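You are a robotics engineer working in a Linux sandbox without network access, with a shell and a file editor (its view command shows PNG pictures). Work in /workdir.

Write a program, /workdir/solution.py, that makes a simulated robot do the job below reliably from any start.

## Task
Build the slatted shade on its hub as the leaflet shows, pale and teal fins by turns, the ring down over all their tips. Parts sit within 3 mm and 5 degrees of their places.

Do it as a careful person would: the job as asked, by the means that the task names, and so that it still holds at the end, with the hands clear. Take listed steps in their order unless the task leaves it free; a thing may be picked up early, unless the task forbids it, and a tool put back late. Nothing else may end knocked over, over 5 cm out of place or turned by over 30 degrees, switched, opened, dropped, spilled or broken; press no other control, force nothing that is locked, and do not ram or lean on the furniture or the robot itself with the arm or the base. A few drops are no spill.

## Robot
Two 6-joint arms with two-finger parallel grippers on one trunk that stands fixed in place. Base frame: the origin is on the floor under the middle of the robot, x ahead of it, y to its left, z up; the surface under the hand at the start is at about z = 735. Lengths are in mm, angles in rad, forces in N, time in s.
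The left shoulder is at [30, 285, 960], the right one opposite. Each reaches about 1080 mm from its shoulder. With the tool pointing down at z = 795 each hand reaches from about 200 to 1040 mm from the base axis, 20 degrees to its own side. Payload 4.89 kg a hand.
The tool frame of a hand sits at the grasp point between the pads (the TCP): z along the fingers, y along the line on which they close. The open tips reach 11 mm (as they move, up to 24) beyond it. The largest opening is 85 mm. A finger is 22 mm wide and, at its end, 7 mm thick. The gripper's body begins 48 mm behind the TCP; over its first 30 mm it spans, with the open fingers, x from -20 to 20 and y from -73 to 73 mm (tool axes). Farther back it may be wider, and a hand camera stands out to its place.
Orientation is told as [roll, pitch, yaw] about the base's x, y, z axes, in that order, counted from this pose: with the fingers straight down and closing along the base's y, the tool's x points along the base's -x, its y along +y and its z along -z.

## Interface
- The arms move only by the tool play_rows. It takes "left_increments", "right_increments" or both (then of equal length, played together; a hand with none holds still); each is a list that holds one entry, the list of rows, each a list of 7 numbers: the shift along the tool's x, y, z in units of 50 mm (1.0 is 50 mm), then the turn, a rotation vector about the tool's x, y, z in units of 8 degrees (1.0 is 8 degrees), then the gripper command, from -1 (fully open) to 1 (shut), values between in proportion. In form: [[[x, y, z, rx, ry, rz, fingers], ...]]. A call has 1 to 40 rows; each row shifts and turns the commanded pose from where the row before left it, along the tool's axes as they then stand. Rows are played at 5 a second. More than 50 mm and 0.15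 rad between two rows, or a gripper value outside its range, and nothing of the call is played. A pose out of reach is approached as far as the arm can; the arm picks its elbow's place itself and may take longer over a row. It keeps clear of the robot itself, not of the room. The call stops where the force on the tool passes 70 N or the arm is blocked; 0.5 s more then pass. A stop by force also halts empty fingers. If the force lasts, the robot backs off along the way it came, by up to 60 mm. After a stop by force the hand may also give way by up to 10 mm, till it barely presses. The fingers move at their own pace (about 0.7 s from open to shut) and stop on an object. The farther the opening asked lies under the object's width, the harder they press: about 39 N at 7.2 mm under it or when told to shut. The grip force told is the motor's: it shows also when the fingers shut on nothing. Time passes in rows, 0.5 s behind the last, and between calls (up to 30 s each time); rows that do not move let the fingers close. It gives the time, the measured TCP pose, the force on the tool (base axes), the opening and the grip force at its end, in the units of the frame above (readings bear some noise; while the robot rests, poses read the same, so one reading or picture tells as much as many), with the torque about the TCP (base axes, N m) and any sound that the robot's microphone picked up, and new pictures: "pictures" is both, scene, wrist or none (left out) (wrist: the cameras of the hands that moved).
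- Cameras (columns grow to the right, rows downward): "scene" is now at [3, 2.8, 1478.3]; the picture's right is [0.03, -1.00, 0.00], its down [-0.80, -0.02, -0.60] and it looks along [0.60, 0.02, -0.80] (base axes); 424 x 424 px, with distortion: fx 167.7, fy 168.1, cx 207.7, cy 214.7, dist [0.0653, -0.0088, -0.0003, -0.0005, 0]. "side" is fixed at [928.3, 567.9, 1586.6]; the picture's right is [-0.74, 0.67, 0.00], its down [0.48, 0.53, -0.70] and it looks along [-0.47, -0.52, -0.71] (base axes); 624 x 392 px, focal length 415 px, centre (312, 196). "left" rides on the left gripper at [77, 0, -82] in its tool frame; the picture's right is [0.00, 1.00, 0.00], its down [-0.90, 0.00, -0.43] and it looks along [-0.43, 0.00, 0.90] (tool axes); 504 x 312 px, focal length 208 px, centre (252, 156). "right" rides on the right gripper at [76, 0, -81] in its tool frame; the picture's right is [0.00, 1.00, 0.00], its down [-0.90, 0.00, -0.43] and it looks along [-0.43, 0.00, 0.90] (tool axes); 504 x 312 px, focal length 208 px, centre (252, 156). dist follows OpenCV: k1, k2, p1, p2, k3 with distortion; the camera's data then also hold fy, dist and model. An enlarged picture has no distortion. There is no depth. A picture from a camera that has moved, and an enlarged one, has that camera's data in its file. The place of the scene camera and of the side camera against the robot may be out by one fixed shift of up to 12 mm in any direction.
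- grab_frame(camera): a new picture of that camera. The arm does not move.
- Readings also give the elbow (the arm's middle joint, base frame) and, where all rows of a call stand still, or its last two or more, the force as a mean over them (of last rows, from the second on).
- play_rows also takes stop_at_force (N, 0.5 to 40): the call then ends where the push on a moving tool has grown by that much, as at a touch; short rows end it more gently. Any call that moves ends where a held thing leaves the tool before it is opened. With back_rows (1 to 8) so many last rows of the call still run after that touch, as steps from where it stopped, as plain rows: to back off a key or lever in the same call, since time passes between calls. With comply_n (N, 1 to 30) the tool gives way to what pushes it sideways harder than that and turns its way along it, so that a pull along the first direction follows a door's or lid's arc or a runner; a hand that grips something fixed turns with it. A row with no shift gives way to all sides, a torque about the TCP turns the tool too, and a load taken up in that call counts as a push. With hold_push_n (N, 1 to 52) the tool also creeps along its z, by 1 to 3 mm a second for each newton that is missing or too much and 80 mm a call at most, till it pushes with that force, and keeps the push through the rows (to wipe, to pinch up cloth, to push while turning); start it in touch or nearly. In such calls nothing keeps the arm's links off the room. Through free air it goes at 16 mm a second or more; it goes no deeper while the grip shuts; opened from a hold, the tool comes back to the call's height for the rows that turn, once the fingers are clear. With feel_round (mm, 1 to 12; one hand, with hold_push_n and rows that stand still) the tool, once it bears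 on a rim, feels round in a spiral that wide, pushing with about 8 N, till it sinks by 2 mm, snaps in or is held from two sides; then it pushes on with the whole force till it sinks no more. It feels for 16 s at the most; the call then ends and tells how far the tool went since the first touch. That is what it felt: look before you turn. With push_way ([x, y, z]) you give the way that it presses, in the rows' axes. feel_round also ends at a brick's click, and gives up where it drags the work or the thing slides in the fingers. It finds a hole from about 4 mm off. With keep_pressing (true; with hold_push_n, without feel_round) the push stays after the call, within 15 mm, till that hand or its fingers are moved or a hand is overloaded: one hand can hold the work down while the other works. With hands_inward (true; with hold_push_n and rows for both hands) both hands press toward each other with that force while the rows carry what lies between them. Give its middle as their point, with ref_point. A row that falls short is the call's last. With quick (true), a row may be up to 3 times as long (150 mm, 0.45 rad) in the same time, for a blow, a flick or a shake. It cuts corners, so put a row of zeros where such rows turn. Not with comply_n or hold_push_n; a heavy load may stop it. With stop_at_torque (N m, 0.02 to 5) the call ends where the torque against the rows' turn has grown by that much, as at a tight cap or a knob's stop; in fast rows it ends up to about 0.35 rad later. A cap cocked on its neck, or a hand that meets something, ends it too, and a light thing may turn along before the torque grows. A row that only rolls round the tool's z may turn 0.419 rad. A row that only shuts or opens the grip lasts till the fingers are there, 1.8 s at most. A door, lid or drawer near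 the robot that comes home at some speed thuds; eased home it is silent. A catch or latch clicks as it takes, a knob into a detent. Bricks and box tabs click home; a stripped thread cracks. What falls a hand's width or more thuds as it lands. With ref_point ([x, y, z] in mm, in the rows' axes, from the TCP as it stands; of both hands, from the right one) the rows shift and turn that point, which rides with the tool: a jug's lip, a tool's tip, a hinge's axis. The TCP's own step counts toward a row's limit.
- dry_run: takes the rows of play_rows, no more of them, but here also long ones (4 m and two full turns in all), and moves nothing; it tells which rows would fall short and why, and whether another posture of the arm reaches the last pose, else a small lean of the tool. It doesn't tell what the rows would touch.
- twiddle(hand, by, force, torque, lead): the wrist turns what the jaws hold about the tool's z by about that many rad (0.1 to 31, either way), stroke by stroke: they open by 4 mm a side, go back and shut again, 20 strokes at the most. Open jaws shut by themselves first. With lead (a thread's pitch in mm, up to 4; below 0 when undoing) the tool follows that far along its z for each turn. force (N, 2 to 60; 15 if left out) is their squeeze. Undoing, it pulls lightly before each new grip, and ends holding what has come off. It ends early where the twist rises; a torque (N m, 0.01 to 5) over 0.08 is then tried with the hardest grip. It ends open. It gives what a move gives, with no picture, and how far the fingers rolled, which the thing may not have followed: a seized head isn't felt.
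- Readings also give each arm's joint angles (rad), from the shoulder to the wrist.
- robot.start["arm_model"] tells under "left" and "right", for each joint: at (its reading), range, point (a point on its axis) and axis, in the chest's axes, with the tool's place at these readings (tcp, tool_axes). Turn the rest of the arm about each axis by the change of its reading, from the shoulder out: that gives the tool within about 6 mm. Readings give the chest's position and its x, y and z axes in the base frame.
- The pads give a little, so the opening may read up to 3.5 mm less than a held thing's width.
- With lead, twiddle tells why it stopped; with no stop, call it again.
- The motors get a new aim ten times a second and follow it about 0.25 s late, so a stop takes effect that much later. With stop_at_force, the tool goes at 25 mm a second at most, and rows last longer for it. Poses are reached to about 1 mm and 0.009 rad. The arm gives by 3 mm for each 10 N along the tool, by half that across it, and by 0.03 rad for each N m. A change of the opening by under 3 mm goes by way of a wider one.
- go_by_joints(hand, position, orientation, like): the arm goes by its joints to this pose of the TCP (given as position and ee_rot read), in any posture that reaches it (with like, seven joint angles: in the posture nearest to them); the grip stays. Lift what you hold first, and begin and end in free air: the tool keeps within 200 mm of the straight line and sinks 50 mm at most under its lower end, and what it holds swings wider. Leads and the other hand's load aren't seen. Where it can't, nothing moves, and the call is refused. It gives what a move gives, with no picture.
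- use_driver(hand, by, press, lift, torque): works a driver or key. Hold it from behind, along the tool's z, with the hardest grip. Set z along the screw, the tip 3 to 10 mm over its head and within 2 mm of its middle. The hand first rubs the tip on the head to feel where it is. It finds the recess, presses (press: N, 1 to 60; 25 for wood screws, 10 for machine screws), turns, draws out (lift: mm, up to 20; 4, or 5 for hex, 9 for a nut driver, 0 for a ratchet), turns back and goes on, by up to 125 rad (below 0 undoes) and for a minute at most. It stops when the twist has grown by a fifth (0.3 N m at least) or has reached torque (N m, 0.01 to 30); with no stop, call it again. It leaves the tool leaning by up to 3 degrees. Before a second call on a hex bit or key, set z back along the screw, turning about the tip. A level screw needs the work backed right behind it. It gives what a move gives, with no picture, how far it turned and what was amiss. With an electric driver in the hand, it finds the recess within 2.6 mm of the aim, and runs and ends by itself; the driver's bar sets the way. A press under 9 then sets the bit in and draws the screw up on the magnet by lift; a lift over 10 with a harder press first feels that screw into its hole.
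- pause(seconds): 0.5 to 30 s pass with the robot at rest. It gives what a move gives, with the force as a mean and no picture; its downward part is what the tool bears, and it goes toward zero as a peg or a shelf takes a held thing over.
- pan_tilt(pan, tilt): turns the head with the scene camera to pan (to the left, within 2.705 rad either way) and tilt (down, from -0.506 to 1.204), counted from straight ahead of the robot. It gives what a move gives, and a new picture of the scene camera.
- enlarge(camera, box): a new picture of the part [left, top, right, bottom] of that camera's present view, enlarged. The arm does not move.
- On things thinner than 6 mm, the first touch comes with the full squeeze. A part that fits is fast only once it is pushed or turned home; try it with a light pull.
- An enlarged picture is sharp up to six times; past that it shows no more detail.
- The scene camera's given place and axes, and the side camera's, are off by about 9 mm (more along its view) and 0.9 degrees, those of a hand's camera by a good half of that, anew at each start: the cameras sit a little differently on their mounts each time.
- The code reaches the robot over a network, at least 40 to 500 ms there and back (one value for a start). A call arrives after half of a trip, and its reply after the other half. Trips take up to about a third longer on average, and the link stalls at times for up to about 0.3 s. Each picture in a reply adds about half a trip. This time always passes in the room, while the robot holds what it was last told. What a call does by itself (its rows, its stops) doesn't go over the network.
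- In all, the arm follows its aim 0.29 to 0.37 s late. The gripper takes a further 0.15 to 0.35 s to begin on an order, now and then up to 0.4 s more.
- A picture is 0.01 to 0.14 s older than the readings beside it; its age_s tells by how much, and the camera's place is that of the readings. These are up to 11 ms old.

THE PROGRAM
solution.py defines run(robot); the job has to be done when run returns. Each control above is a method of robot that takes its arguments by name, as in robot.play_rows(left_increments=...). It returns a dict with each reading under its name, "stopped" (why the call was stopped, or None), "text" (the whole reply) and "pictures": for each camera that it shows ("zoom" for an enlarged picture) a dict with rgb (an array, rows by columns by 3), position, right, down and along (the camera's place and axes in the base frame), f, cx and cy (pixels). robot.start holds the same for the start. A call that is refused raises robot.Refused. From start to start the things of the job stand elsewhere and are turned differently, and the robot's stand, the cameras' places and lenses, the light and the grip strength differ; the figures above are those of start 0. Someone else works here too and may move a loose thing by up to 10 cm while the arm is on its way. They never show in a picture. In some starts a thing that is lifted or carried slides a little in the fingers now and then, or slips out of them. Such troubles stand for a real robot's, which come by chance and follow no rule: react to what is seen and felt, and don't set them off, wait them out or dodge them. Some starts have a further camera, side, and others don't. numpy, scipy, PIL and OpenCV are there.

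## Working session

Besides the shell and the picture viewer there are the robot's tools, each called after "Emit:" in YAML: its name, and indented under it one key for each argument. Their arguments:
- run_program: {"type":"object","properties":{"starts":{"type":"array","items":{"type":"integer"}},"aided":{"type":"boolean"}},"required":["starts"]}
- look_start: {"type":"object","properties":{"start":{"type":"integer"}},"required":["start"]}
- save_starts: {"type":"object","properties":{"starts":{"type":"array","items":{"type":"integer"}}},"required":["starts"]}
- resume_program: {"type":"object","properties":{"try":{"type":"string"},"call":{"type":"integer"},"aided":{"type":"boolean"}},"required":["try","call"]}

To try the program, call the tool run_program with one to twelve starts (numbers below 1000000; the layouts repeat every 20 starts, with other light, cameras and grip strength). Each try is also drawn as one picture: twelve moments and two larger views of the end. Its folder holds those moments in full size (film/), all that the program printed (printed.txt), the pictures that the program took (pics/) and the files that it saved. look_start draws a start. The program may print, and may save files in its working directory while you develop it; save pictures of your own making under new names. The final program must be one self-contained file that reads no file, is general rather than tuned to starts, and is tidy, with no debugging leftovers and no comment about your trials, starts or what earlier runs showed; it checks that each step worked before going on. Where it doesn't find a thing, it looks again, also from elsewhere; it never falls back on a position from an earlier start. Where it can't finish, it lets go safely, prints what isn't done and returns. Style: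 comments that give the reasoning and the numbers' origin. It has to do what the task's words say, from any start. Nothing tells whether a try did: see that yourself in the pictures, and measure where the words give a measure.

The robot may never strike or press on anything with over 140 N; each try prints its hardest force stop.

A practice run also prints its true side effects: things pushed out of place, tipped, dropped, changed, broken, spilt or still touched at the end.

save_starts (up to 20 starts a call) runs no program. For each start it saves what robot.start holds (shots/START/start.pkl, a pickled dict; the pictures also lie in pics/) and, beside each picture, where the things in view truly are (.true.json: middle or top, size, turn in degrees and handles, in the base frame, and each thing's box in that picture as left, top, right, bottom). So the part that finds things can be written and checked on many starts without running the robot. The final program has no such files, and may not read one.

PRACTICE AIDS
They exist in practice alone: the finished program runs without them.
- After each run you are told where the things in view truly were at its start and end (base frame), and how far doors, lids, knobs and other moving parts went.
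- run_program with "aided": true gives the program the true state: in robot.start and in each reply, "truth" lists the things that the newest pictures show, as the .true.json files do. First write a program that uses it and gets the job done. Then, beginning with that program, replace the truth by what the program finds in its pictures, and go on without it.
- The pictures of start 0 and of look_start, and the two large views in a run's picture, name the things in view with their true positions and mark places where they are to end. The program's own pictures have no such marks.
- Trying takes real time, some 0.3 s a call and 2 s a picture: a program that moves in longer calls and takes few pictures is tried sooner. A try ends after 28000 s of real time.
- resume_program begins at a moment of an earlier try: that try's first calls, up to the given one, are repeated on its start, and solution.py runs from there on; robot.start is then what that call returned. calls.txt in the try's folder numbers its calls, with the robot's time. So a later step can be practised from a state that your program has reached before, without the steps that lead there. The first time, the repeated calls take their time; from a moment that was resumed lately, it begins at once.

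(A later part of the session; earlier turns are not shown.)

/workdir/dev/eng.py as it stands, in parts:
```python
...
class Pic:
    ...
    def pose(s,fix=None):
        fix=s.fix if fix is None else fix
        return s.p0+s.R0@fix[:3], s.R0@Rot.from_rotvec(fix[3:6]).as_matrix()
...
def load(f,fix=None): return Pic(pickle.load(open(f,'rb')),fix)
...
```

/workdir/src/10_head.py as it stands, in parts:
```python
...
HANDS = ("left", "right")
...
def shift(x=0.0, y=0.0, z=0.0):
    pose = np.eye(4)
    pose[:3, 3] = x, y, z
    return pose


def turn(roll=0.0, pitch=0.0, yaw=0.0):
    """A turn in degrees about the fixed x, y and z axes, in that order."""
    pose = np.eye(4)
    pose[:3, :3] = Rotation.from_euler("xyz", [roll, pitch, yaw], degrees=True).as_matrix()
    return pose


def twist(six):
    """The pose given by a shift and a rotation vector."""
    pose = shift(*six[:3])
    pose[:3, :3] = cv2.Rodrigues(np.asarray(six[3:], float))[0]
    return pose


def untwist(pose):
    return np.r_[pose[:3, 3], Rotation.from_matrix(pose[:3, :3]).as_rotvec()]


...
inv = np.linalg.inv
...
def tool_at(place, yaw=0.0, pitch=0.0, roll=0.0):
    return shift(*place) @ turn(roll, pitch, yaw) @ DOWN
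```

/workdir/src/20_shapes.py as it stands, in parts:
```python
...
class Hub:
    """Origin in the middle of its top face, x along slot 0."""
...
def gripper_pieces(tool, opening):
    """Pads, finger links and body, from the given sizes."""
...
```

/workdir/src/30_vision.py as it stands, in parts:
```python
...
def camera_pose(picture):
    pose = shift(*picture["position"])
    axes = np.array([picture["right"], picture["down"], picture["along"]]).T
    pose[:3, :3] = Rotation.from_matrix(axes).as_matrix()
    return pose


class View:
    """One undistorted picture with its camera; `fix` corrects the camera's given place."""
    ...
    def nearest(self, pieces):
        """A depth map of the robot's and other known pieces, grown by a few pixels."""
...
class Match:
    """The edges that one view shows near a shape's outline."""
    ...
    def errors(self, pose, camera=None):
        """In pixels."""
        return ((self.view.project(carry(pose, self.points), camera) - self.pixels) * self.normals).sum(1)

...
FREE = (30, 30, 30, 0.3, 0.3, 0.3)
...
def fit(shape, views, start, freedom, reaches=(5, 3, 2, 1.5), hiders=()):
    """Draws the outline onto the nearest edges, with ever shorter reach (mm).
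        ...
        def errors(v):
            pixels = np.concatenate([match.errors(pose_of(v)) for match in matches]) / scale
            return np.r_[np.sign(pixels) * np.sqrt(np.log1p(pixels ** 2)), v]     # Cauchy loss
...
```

```bash
cd /workdir; cat runs/008_start0/log.txt | cut -c1-220
```

```text
guesses Hub [(array([494.,  17., 757.]), 34, 0.87), (array([904., 216., 757.]), 7, 0.15), (array([887., -83., 757.]), 9, 0.12), (array([917.,  85., 757.]), 9, 0.11)]
cal left [489.75  15.   766.84] 34.02970334142436 1.207520336663788 1.0
cal left [495.83  19.73 756.55] 34.07911354183086 0.3169582390668798 1.0
cal left [493.01  21.49 756.72] 34.26857965978572 0.17197938119173356 0.9951690821256038
cal left [493.32  22.41 755.91] 34.054946605179026 0.31910028811527147 1.0
cal left [493.29  21.65 756.81] 34.105705721586645 0.3062847353979754 1.0
cal left [493.6   21.82 757.19] 34.480483701042104 0.3444518020774101 1.0
calibrated left [2.19 2.09 9.55] [-0.31  0.89 -0.38] [493.32  21.59 756.93] 34.44532745807541 worst 0.2762550165446421
cal right [491.97  24.21 744.15] 34.49156577790177 0.7203966694933858 1.0
cal right [488.87  23.91 756.08] 34.54071421185073 0.2362633741965695 1.0
cal right [493.58  22.04 756.01] 34.72354041167175 0.27933465790841305 0.9903381642512077
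cal right [493.15  21.66 756.82] 34.93214151854633 0.1728851326732288 1.0
cal right [493.2   21.61 757.5 ] 34.93153793270994 0.24720541943661992 0.9953703703703703
cal right [493.05  21.56 757.63] 35.14252862166809 0.3222565188794239 1.0
calibrated right [ -5.5   -0.19 -13.53] [-0.27  0.53 -0.47] [493.07  21.6  757.28] 35.014685732185306 worst 0.1989206180923051
guesses Group [(array([453., 299., 759.]), -1, 0.63), (array([453., 362., 759.]), -1, 0.58), (array([452., 235., 759.]), -1, 0.51), (array([452., 172., 759.]), 0, 0.37)]
rack left [451.69 303.65 759.28] -0.17 0.7
colour left 0 208.31299 114.075195
colour left 1 48.183594 96.279785
colour left 2 44.0 108.234375
colour left 3 198.51904 102.23389
guesses Group [(array([ 446., -254.,  759.]), -2, 0.53), (array([ 452., -127.,  759.]), -2, 0.48), (array([ 443., -316.,  759.]), -2, 0.47), (array([ 439., -379.,  759.]), -3, 0.4)]
rack right [ 447.55 -258.07  759.28] -2.27 0.75
colour right 0 19.286621 66.38037
colour right 1 139.09521 57.032715
colour right 2 144.41504 71.45947
colour right 3 56.623047 116.4043
== liner call 38
guesses Liner [(array([633., 418., 728.]), 0, 0.77), (array([ 532., -237.,  731.]), 0, 0.63), (array([471., -95., 728.]), 135, 0.49), (array([447., -94., 724.]), 45, 0.46)]
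liner [619.98 415.81 796.76] 0.061227935934420955 0.6649484536082474
liner grip [0.04 0.05 0.  ] 25
gripped 58.6 38.2 [-0.5 -0.6 -0.8]
inspect left [0.78 0.   0.26] [ 0.   -0.06 -0.  ] 0.8 | both [ 0.36 -1.58  0.5 ] [-0.08  0.33  0.09] 0.75 w 58.6
hub left [493.17  21.89 757.28] 34.43 0.72
  over err [ 0.01  0.32 -0.82] (np.float64(1.0919121369479077), np.float64(0.2641658941219216))
   [61] stopped: stopped in row 8 (left hand): the force on the tool changed by as much as was asked; the commanded pose now lies on the row's line, as far along as the tool got
  down err [ 0.4   0.31 -0.62] (np.float64(0.8111308345547463), np.float64(0.24153440270162796)) F [0.  0.7 0.7] [0.02, -0.01, 0.0]
== fin left 0 pale 4 -145.56755806683185 call 64
rack left [451.85 303.38 759.28] -0.15 0.76
gripped 5.6 38.0 [0.5 0.8 0.6]
inspect left [ 1.1  -0.   -0.26] [-0.   -0.19  0.  ] 0.86 | both [ 1.32 -1.87  0.57] [-0.27 -0.7  -0.47] 0.77 w 5.6
hub left [493.42  21.28 757.28] 34.46 0.99
  over err [0.2  0.17 0.27] (np.float64(0.6221473540777277), np.float64(0.2650398812600811))
   [83] stopped: stopped in row 10 (left hand): the force on the tool changed by as much as was asked; the commanded pose now lies on the row's line, as far along as the tool got
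  down err [-0.3   0.24 -0.43] (np.float64(0.4334610221930051), np.float64(0.29807795412504323)) F [0.1 0.6 0.5] [0.07, 0.01, 0.06]
== fin left 3 pale 6 -55.54397960306591 call 85
rack left [452.1  303.57 759.28] -0.17 0.72
gripped 5.8 37.6 [ 0.6  0.2 -0.4]
inspect left [ 1.01  0.   -1.84] [ 0.   -0.39  0.  ] 0.86 | both [ 1.16 -1.48 -1.25] [-0.24 -0.84 -0.3 ] 0.84 w 5.8
hub left [493.79  21.92 757.28] 34.48 0.99
  over err [0.24 0.3  0.21] (np.float64(0.28290727090052437), np.float64(0.17083130924991138))
  down err [ 0.53  0.09 -0.69] (np.float64(0.893449222758068), np.float64(0.20468967148990203)) F [-1.4  0.6  8.7] [0.02, 0.14, 0.01]
== fin right 1 pale 2 124.48130317914195 call 115
rack right [ 447.54 -257.84  759.28] -2.26 0.77
gripped 5.6 38.3 [ 0.7  0.2 -0.6]
inspect right [ 0.07  0.   -0.1 ] [ 0.   -0.21  0.  ] 0.89 | both [ 0.08 -1.27 -0.37] [-0.27 -0.17  2.51] 0.83 w 5.6
hub right [493.58  22.09 757.28] 35.02 1.0
  over err [ 0.35 -0.47 -0.36] (np.float64(0.6089837759662244), np.float64(0.22187608466292996))
   [144] stopped: stopped in row 9 (right hand): the force on the tool changed by as much as was asked; the commanded pose now lies on the row's line, as far along as the tool got
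  down err [-0.36  0.83  0.53] (np.float64(0.9598837405066857), np.float64(0.228829881047088)) F [0.4 0.4 1.3] [0.1, 0.02, -0.01]
== fin right 2 pale 0 35.017090399280534 call 146
rack right [ 447.29 -258.03  759.28] -2.18 0.75
gripped 6.0 37.5 [ 0.   0.5 -0.3]
inspect right [0.46 0.   1.33] [-0.   -0.24 -0.  ] 0.91 | both [ 0.46 -0.93  1.06] [ 0.06 -0.22  1.2 ] 0.86 w 6.0
hub right [493.68  20.88 757.28] 35.07 0.99
  over err [ 0.34 -0.66 -0.74] (np.float64(1.0810280009864826), np.float64(0.19411319871753543))
   [178] stopped: stopped in row 4 (right hand): the force on the tool changed by as much as was asked; the commanded pose now lies on the row's line, as far along as the tool got
  down err [ 0.44  0.04 13.76] (np.float64(13.766029769637681), np.float64(0.19411319871753543)) F [ 0.1 -0.6  1.9] [-0.05, 0.01, 0.02]
   [179] heard: thud
== fin left 1 teal 5 -99.92620937686729 call 181
rack left [452.   303.65 759.28] 0.12 0.75
gripped 6.2 37.6 [0.1 0.6 0.4]
inspect left [ 0.8  -0.01  0.62] [ 0.   -0.31  0.  ] 0.98 | both [ 0.88 -1.54  1.31] [-0.37 -0.56 -1.05] 0.85 w 6.2
hub left [494.04  21.19 757.28] 34.44 1.0
  over err [ 0.17  0.13 -1.52] (np.float64(1.5721919043455468), np.float64(0.4038455305033595))
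   [203] stopped: stopped in row 9 (left hand): the force on the tool changed by as much as was asked; the commanded pose now lies on the row's line, as far along as the tool got
  down err [-0.01  0.34  0.29] (np.float64(0.9723383471803783), np.float64(0.6860902462874913)) F [ 0.2 -0.7  1.2] [0.01, 0.05, -0.01]
== fin left 2 teal 7 -10.556564703757658 call 205
rack left [453.14 303.42 759.28] 1.48 0.83
gripped 6.1 36.9 [-0.2  0.7 -0.2]
inspect left [-0.2   0.    0.73] [ 0.  -0.1  0. ] 0.91 | both [-0.14 -1.11  1.22] [-0.41 -0.28 -0.79] 0.79 w 6.1
hub left [493.26  22.03 757.28] 34.53 0.98
  over err [-0.25  0.12 -0.33] (np.float64(0.4040917692152276), np.float64(0.28347781974845776))
   [229] stopped: stopped in row 10 (left hand): the force on the tool changed by as much as was asked; the commanded pose now lies on the row's line, as far along as the tool got
  down err [ 0.43  0.43 -0.33] (np.float64(0.7878913689012611), np.float64(0.5332677319693402)) F [0.8 0.  1.2] [0.01, -0.03, 0.02]
== fin right 0 teal 3 169.53436375253744 call 232
rack right [ 446.66 -258.12  759.28] -1.86 0.81
gripped 6.0 37.3 [-0.3  0.7  0.5]
inspect right [0.38 0.   2.87] [ 0.   -0.35 -0.  ] 0.98 | both [ 0.41 -1.18  2.38] [ 0.31 -0.24  0.11] 0.83 w 6.0
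hub right [492.65  22.32 757.28] 34.97 0.97
  over err [ 0.23  0.02 -1.4 ] (np.float64(1.5170303061992172), np.float64(0.3134754524779162))
   [260] stopped: stopped in row 9 (right hand): the force on the tool changed by as much as was asked; the commanded pose now lies on the row's line, as far along as the tool got
  down err [0.03 0.92 1.  ] (np.float64(1.3959950136755577), np.float64(0.3134754524779162)) F [-0.5  0.3  0.1] [0.0, 0.01, -0.02]
== fin right 3 teal 1 79.9657373281425 call 262
rack right [ 446.75 -257.77  759.28] -2.02 0.83
gripped 6.1 37.3 [-0.6 -0.2 -0.4]
inspect right [2.47 0.   2.02] [-0.   -0.41  0.  ] 1.0 | both [ 2.5  -1.43  1.53] [ 0.31 -0.29  1.23] 0.77 w 6.1
hub right [493.59  21.59 757.28] 35.1 1.0
  over err [-0.04  0.01 -1.45] (np.float64(1.653607912764942), np.float64(0.37091048520116293))
   [283] stopped: stopped in row 4 (right hand): the force on the tool changed by as much as was asked; the commanded pose now lies on the row's line, as far along as the tool got
  down err [ 0.18 -1.11 14.26] (np.float64(14.29679585475649), np.float64(0.28651873537293354)) F [ 0.3 -0.4  1.3] [-0.01, 0.02, -0.03]
== ring call 286
guesses Ring [(array([ 588., -260.,  764.]), 42, 0.89), (array([728., -40., 764.]), 0, 0.23), (array([753.,  21., 764.]), 4, 0.19), (array([ 862., -147.,  764.]), 6, 0.18)]
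ring [ 591.19 -264.52  764.28] 42.79341121242749 0.996031746031746
gripped 34.3 38.4 [0.4 0.1 1. ]
crown [493.51  21.45 757.28] 34.51459480981614 0.4805194805194805
ring in hand [ 0.34 -0.7  -0.41] [-0.49 -0.27 -1.46] 0.8045977011494253
  over err [-0.26  0.25  0.83] (np.float64(0.6593078624812105), np.float64(0.4522064769675151))
  down err [-0.34 -0.03  0.48] (np.float64(0.20601979961445308), np.float64(0.5422588653456929)) F [-0.1 -0.6  8. ] [-0.32, -0.02, -0.01]
ring on [-0.49 -0.43  0.89] [-0.15  0.28  0.27] 0.7698412698412699
ring on [ 0.19 -0.22  0.51] [-0.08  0.24  0.27] 0.7063492063492064
real time 684.2714819908142 cpu 16.357333537
```

View /workdir/runs/008_start0/film.png

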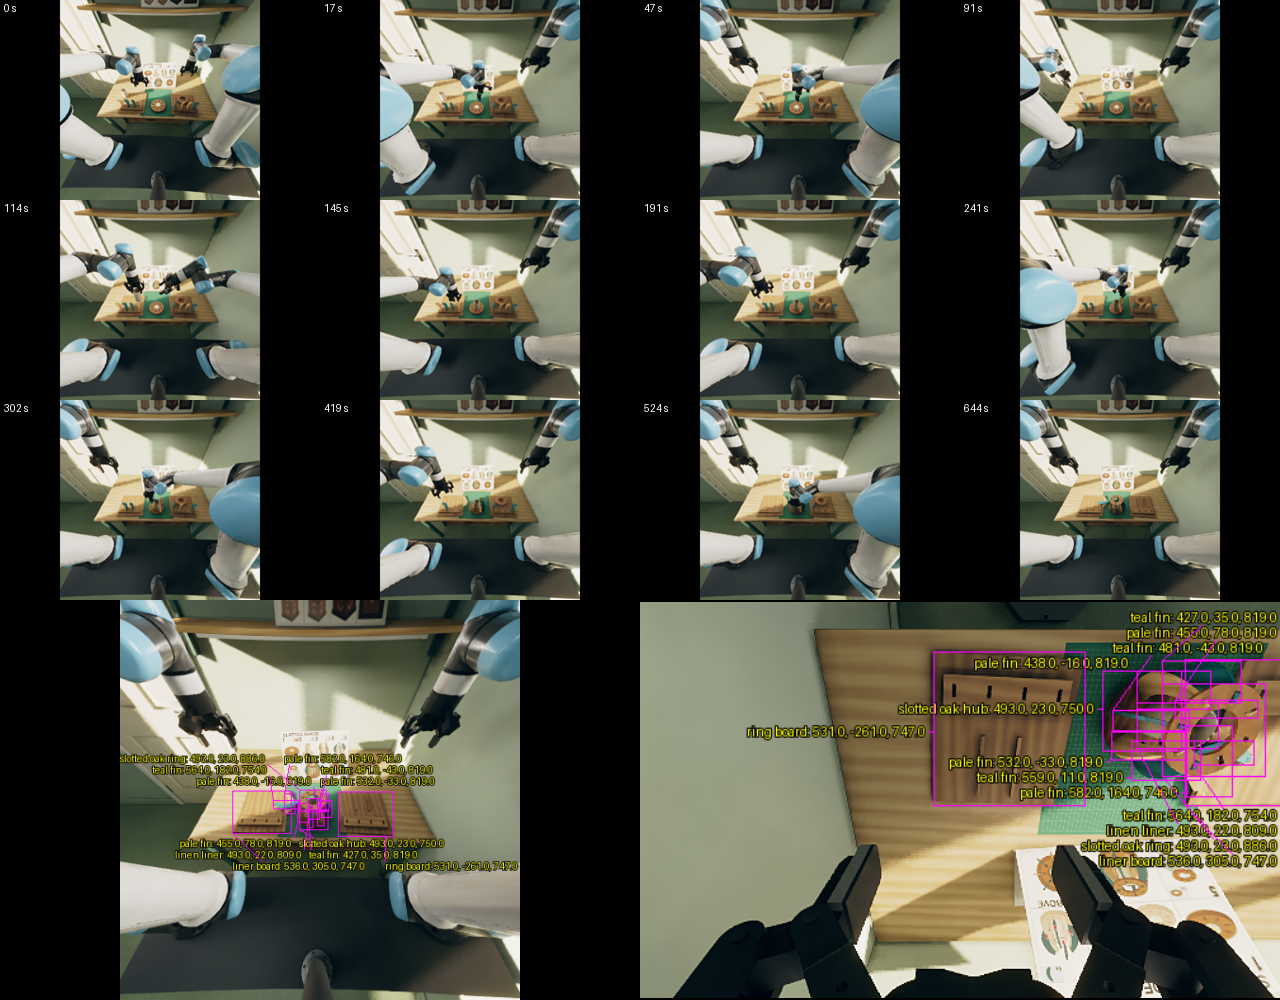

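```bash
cd /workdir; cat > dev/common.py <<'E'
import sys,glob,pickle,time
exec(''.join(open(f).read() for f in sorted(glob.glob('/workdir/src/[1-4]*.py'))))
np.set_printoptions(suppress=True,precision=2,linewidth=200)
def recs(d):
    f=open(d+'/rec.pkl','rb'); out=[('start',{},pickle.load(f))]
    while True:
        try: out.append(pickle.load(f))
        except EOFError: return out
def toolof(r,h):
    a=np.degrees(r[h+'_ee_rot']); return tool_at(r[h+'_position'],a[2],a[1],a[0])
E
cat > dev/t2.py <<'E'
from common import *
R=recs('/workdir/runs/008_start0')
for h in HANDS:
    A=[];B=[]
    for i,(n,k,r) in enumerate(R):
        if n=='enlarge' and k['camera']==h:
            T=toolof(r,h); C=camera_pose(r['pictures']['zoom']); m=inv(T)@C
            A.append(np.c_[T[:3,:3],np.eye(3)]); B.append(C[:3,3]-T[:3,3])
            if len(A)<7: print(i,h,m[:3,3],np.degrees(untwist(m)[3:]),'moved since last',np.array(r[h+'_position'])-R[i-1][2][h+'_position'],np.degrees(np.array(r[h+'_ee_rot'])-R[i-1][2][h+'_ee_rot']),r['pictures']['zoom']['age_s'])
    A=np.vstack(A);B=np.concatenate(B); x=np.linalg.lstsq(A,B,rcond=None)[0]; print(h,x,np.std(A@x-B))
E
cd dev; python3 t2.py
```

```text
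Traceback (most recent call last):
  File "/workdir/dev/t2.py", line 7, in <module>
    T=toolof(r,h); C=camera_pose(r['pictures']['zoom']); m=inv(T)@C
  File "/workdir/dev/common.py", line 10, in toolof
    a=np.degrees(r[h+'_ee_rot']); return tool_at(r[h+'_position'],a[2],a[1],a[0])
                 ~^^^^^^^^^^^^^
KeyError: 'left_ee_rot'
```

```bash
cd /workdir/dev; cat > t2.py <<'E'
from common import *
R=recs('/workdir/runs/008_start0')
print([ (n,list(r)) for n,k,r in R if n=='enlarge'][0])
for h in HANDS:
    A=[];B=[]
    for i,(n,k,r) in enumerate(R):
        if h+'_position' in r: last=r
        if n=='enlarge' and k['camera']==h:
            T=toolof(last,h); C=camera_pose(r['pictures']['zoom']); m=inv(T)@C
            A.append(np.c_[T[:3,:3],np.eye(3)]); B.append(C[:3,3]-T[:3,3])
            if len(A)<9: print(i,h,m[:3,3],np.degrees(untwist(m)[3:]),r['pictures']['zoom']['age_s'])
    A=np.vstack(A);B=np.concatenate(B); x=np.linalg.lstsq(A,B,rcond=None)[0]; print(h,x,np.std(A@x-B))
E
python3 t2.py
```

```text
('enlarge', ['stopped', 'text', '3.75 times; it has an f, cx and cy of its own', 'pictures'])
6 left [ 76.23  -0.2  -81.9 ] [-19.86 -20.04  88.42] 0.052
8 left [ 77.25  -0.5  -81.67] [-19.93 -19.87  88.37] 0.052
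10 left [ 76.48  -0.76 -81.3 ] [-19.87 -19.95  88.4 ] 0.041
12 left [ 76.32  -0.09 -81.96] [-19.84 -19.99  88.39] 0.024
14 left [ 76.24  -0.77 -81.32] [-19.87 -19.98  88.4 ] 0.054
16 left [ 76.05   0.64 -81.56] [-19.96 -20.18  88.29] 0.041
34 left [ 76.98  -0.84 -81.65] [-19.84 -19.93  88.41] 0.041
43 left [ 75.83   0.54 -81.45] [-19.99 -20.12  88.39] 0.046
left [ 76.9    0.03 -81.47   0.59  -0.54   0.09] 0.17451899643706328
19 right [ 76.64  -0.76 -81.08] [-19.94 -20.05  88.47] 0.026
21 right [ 77.38  -0.12 -80.75] [-19.98 -19.88  88.46] 0.039
23 right [ 76.17  -0.38 -80.74] [-19.89 -19.99  88.41] 0.042
25 right [ 76.47  -0.1  -80.93] [-19.84 -20.1   88.35] 0.051
27 right [ 76.44  -0.88 -80.89] [-19.83 -19.97  88.45] 0.028
29 right [ 75.82  -0.02 -81.05] [-20.02 -20.12  88.36] 0.051
38 right [ 75.62  -0.32 -80.85] [-19.88 -20.1   88.39] 0.046
53 right [ 76.91  -0.19 -81.38] [-19.93 -19.93  88.5 ] 0.044
right [ 76.52   0.05 -80.54   0.2   -0.64   0.44] 0.15504396440903853
```

```bash
cd /workdir/dev; cat > t3.py <<'E'
from common import *
R=recs('/workdir/runs/008_start0')
hub0=shift(493.3,21.7,757)@turn(yaw=34.6)
idx={'left':[6,8,10,12,14,16],'right':[19,21,23,25,27,29]}
for h in HANDS:
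    fix0=twist(np.load(f'fix0_{h}.npy')); M=[]
    items=[(R[i][2]['pictures']['zoom'],R[i-1][2]) for i in idx[h]]
    for f in sorted(glob.glob(f'../runs/006_start0/cal_{h}*.pkl')):
        d=pickle.load(open(f,'rb')); items.append((d,d['state']))
    for pic,st in items:
        T=toolof(st,h); v=View(pic,fix0,gripper_pieces(T,85)); p,s=fit(Hub(),[v],hub0,FREE)
        m=Match(v,Hub(),p,v.nearest([]),1.5); m.T=T; m.own=np.median(abs(m.errors(p)))*m.mm; M.append(m)
    print(h,'own',np.array([m.own for m in M]))
    mount=shift(76.7,0,-81)@(inv(M[0].T)@M[0].view.given*np.c_[np.ones((4,3)),[0,0,0,1]])
    for name,src,free in (('given flat','g',[0,0,0]),('given tilt','g',[1,1,0]),('given tilt+f','g',[1,1,1]),('reading flat','r',[0,0,0]),('reading tilt','r',[1,1,0])):
        def parts(v):
            fix=twist(v[:6]); pose=shift(*v[6:9])@hub0@turn(yaw=v[9]); pose[:3,:3]=turn(v[10]*free[0],v[11]*free[1])[:3,:3]@pose[:3,:3]
            out=[]
            for m in M:
                f=m.view.f; m.view.f=f*(1+v[12]*free[2]); out.append(m.errors(pose,(m.view.given if src=='g' else m.T@mount)@fix)); m.view.f=f
            return out
        r=least_squares(lambda v:np.concatenate(parts(v)),np.r_[np.load(f'fix0_{h}.npy'),np.zeros(7)],loss='cauchy',f_scale=.5,x_scale='jac'); v=r.x
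        print('  %-13s'%name,v[:3],np.degrees(v[3:6]),hub0[:3,3]+v[6:9],(34.6+v[9]).round(2),v[10:12],v[12].round(4),np.array([np.median(abs(e))*m.mm for e,m in zip(parts(v),M)]))
E
python3 t3.py
```

```text
left own [0.2  0.06 0.07 0.06 0.08 0.06 0.06 0.06 0.06 0.06 0.05 0.06]
  given flat    [2.05 2.69 9.58] [-0.2   0.94 -0.5 ] [493.34  21.7  756.96] 34.55 [0. 0.] 0.0 [0.16 0.13 0.28 0.1  0.09 0.18 0.11 0.1  0.06 0.09 0.09 0.09]
  given tilt    [2.07 2.72 9.59] [-0.19  0.93 -0.63] [493.38  21.72 756.97] 34.67 [-0.11  0.18] 0.0 [0.17 0.11 0.29 0.08 0.1  0.17 0.1  0.08 0.07 0.08 0.09 0.08]
  given tilt+f  [2.07 2.72 9.65] [-0.19  0.93 -0.62] [493.38  21.72 756.97] 34.67 [-0.11  0.18] -0.0003 [0.17 0.11 0.29 0.09 0.1  0.17 0.1  0.08 0.07 0.08 0.09 0.09]
  reading flat  [2.32 2.42 9.12] [-0.31  1.03 -0.59] [493.21  22.87 756.79] 34.64 [0. 0.] 0.0 [0.27 0.08 0.13 0.19 0.12 0.11 0.19 0.09 0.06 0.15 0.08 0.07]
  reading tilt  [2.33 2.43 9.13] [-0.31  1.03 -0.61] [493.22  22.87 756.79] 34.65 [-0.01  0.05] 0.0 [0.26 0.07 0.13 0.19 0.12 0.1  0.19 0.09 0.06 0.14 0.08 0.07]
right own [0.18 0.05 0.05 0.06 0.05 0.06 0.06 0.05 0.06 0.06 0.06 0.07]
  given flat    [ -4.08  -0.49 -13.47] [-0.31  0.27 -0.06] [493.03  21.68 757.2 ] 34.56 [0. 0.] 0.0 [0.21 0.09 0.15 0.09 0.11 0.1  0.11 0.14 0.08 0.06 0.15 0.13]
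  given tilt    [ -4.03  -0.35 -13.46] [-0.29  0.26 -0.3 ] [493.05  21.72 757.22] 34.79 [-0.23  0.08] 0.0 [0.2  0.1  0.14 0.08 0.1  0.09 0.12 0.14 0.07 0.07 0.15 0.1 ]
  given tilt+f  [ -4.02  -0.35 -14.33] [-0.28  0.26 -0.26] [493.05  21.71 757.19] 34.74 [-0.22  0.09] 0.0035 [0.2  0.11 0.13 0.09 0.11 0.09 0.12 0.14 0.07 0.07 0.15 0.09]
  reading flat  [ -4.17   0.34 -12.94] [-0.16  0.39 -0.06] [493.23  22.87 756.74] 34.51 [0. 0.] 0.0 [0.27 0.11 0.09 0.1  0.15 0.06 0.07 0.1  0.13 0.28 0.13 0.1 ]
  reading tilt  [ -4.16   0.41 -12.93] [-0.14  0.39 -0.09] [493.25  22.88 756.74] 34.55 [-0.05  0.09] 0.0 [0.26 0.11 0.09 0.11 0.13 0.07 0.06 0.1  0.13 0.28 0.13 0.1 ]
```

```bash
cd /workdir/dev; cat > t2.py <<'E'
from common import *
R=recs('/workdir/runs/008_start0')
for h in HANDS:
    D=[]
    for i,(n,k,r) in enumerate(R):
        if h+'_position' in r: last=r
        if n=='enlarge' and k['camera']==h: D.append((i,toolof(last,h),camera_pose(r['pictures']['zoom'])))
    m0=inv(D[0][1])@D[0][2]
    def res(v):
        out=[]
        for i,T,C in D:
            P=T@m0@twist(v[:6]); c=shift(500,0,1000); P=c@twist(v[6:])@inv(c)@P
            out.append(np.r_[(C-P)[:3,3],300*Rotation.from_matrix(C[:3,:3]@P[:3,:3].T).as_rotvec()])
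        return np.array(out)
    v=least_squares(lambda v:res(v).ravel(),np.zeros(12),x_scale='jac').x
    print(h,(m0@twist(v[:6]))[:3,3],'B',v[6:9],np.degrees(v[9:]),'std',res(v).std(0))
    for (i,T,C),e in list(zip(D,res(v)))[:16]: print('  ',i,T[:3,3].round(),e)
# settling: readings of the resting hand in later replies
h='left'
for i in (5,7,9,11,13): print(R[i][2]['left_position'],R[i][2]['left_ee_rot'])
for i in range(17,24):
    if 'left_position' in R[i][2]: print(i,R[i][2]['left_position'],R[i][2]['left_ee_rot'])
E
python3 t2.py
```

```text
left [ 76.88   0.04 -81.47] B [ 0.47 -0.68  0.18] [-0.09  0.08  0.01] std [0.18 0.22 0.24 0.22 0.17 0.24]
   6 [527.  18. 950.] [ 0.22  0.35 -0.05 -0.07 -0.14 -0.02]
   8 [484. -22. 959.] [-0.12  0.14 -0.14 -0.01  0.01  0.17]
   10 [402.  16. 939.] [-0.05 -0.09 -0.51  0.28  0.08 -0.08]
   12 [483. -58. 946.] [ 0.1   0.33 -0.17  0.11  0.03  0.26]
   14 [484.  90. 951.] [ 0.16 -0.18 -0.1   0.14 -0.05 -0.17]
   16 [477.  60. 957.] [ 0.29 -0.03 -0.03 -0.28  0.13  0.32]
   34 [ 408.  246. 1052.] [-0.13 -0.24  0.09 -0.11 -0.   -0.07]
   43 [611. 479. 984.] [ 0.32 -0.32  0.77 -0.09 -0.21 -0.15]
   45 [571. 412. 983.] [ 0.17  0.23  0.42 -0.23  0.22 -0.03]
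   54 [ 433.  170. 1060.] [-0.28 -0.16 -0.03 -0.32 -0.02 -0.1 ]
   57 [ 493.   22. 1029.] [-0.34  0.11 -0.13  0.07 -0.22  0.22]
   66 [ 405.  251. 1050.] [-0.05 -0.29  0.1  -0.38  0.29  0.01]
   76 [ 432.  172. 1059.] [-0.17 -0.39 -0.09  0.02 -0.16  0.07]
   79 [ 444.  -12. 1037.] [-0.11  0.23 -0.05 -0.28  0.   -0.13]
   87 [ 407.  249. 1052.] [ 0.27 -0.02  0.26 -0.42  0.19 -0.51]
   102 [ 436.  173. 1059.] [-0.09 -0.05  0.09  0.19  0.01 -0.13]
right [ 76.54   0.06 -80.58] B [ 0.13 -0.75  0.23] [-0.08  0.06 -0.  ] std [0.14 0.2  0.24 0.16 0.2  0.2 ]
   19 [526.  24. 952.] [-0.07 -0.15  0.28  0.09 -0.34 -0.25]
   21 [486.  -6. 938.] [-0.2  -0.12 -0.13  0.18  0.21 -0.18]
   23 [415.  27. 926.] [ 0.21  0.32 -0.16  0.2  -0.01 -0.06]
   25 [489. -40. 929.] [-0.01  0.45 -0.17 -0.34 -0.27  0.38]
   27 [487.  92. 927.] [ 0.11 -0.03  0.46 -0.02  0.17 -0.36]
   29 [489.  55. 939.] [-0.03 -0.04  0.31 -0.17 -0.21  0.12]
   38 [ 410. -208. 1035.] [ 0.18 -0.31 -0.34 -0.06  0.1  -0.04]
   53 [ 430.  -13. 1093.] [ 0.03 -0.22 -0.26  0.02  0.1  -0.13]
   75 [ 430.  -13. 1093.] [ 0.07 -0.13  0.16 -0.17  0.17  0.26]
   101 [ 429.  -12. 1092.] [ 0.3  -0.11 -0.18  0.03  0.03 -0.06]
   117 [ 412. -210. 1033.] [-0.08  0.11 -0.24 -0.26  0.12  0.11]
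   132 [ 434. -126. 1058.] [-0.07  0.04 -0.19 -0.02  0.35  0.21]
   135 [ 459.   73. 1036.] [-0.15 -0.13  0.12  0.08 -0.01 -0.21]
   148 [ 412. -212. 1032.] [-0.1   0.09 -0.08 -0.11  0.27  0.11]
   166 [ 434. -128. 1059.] [-0.04 -0.14 -0.15  0.02 -0.01  0.04]
   169 [ 544.   56. 1035.] [ 0.07 -0.28  0.25 -0.33 -0.06  0.01]
[526.9, 18.4, 949.6] [-0.004, 0.438, -0.005]
[483.5, -21.6, 958.6] [0.002, 0.086, 1.307]
[402.2, 15.9, 939.4] [-0.002, -0.171, 0.0]
[483.0, -58.5, 945.6] [0.387, 0.263, -0.004]
[483.8, 90.2, 950.6] [-0.382, 0.26, 0.0]
17 [499.6, 341.1, 1177.8] [-0.001, 0.0, 0.0]
18 [500.0, 341.3, 1177.9] [-0.001, 0.0, 0.0]
20 [499.8, 341.3, 1177.9] [-0.001, 0.0, 0.0]
22 [499.8, 341.3, 1177.9] [-0.001, 0.0, 0.0]
```

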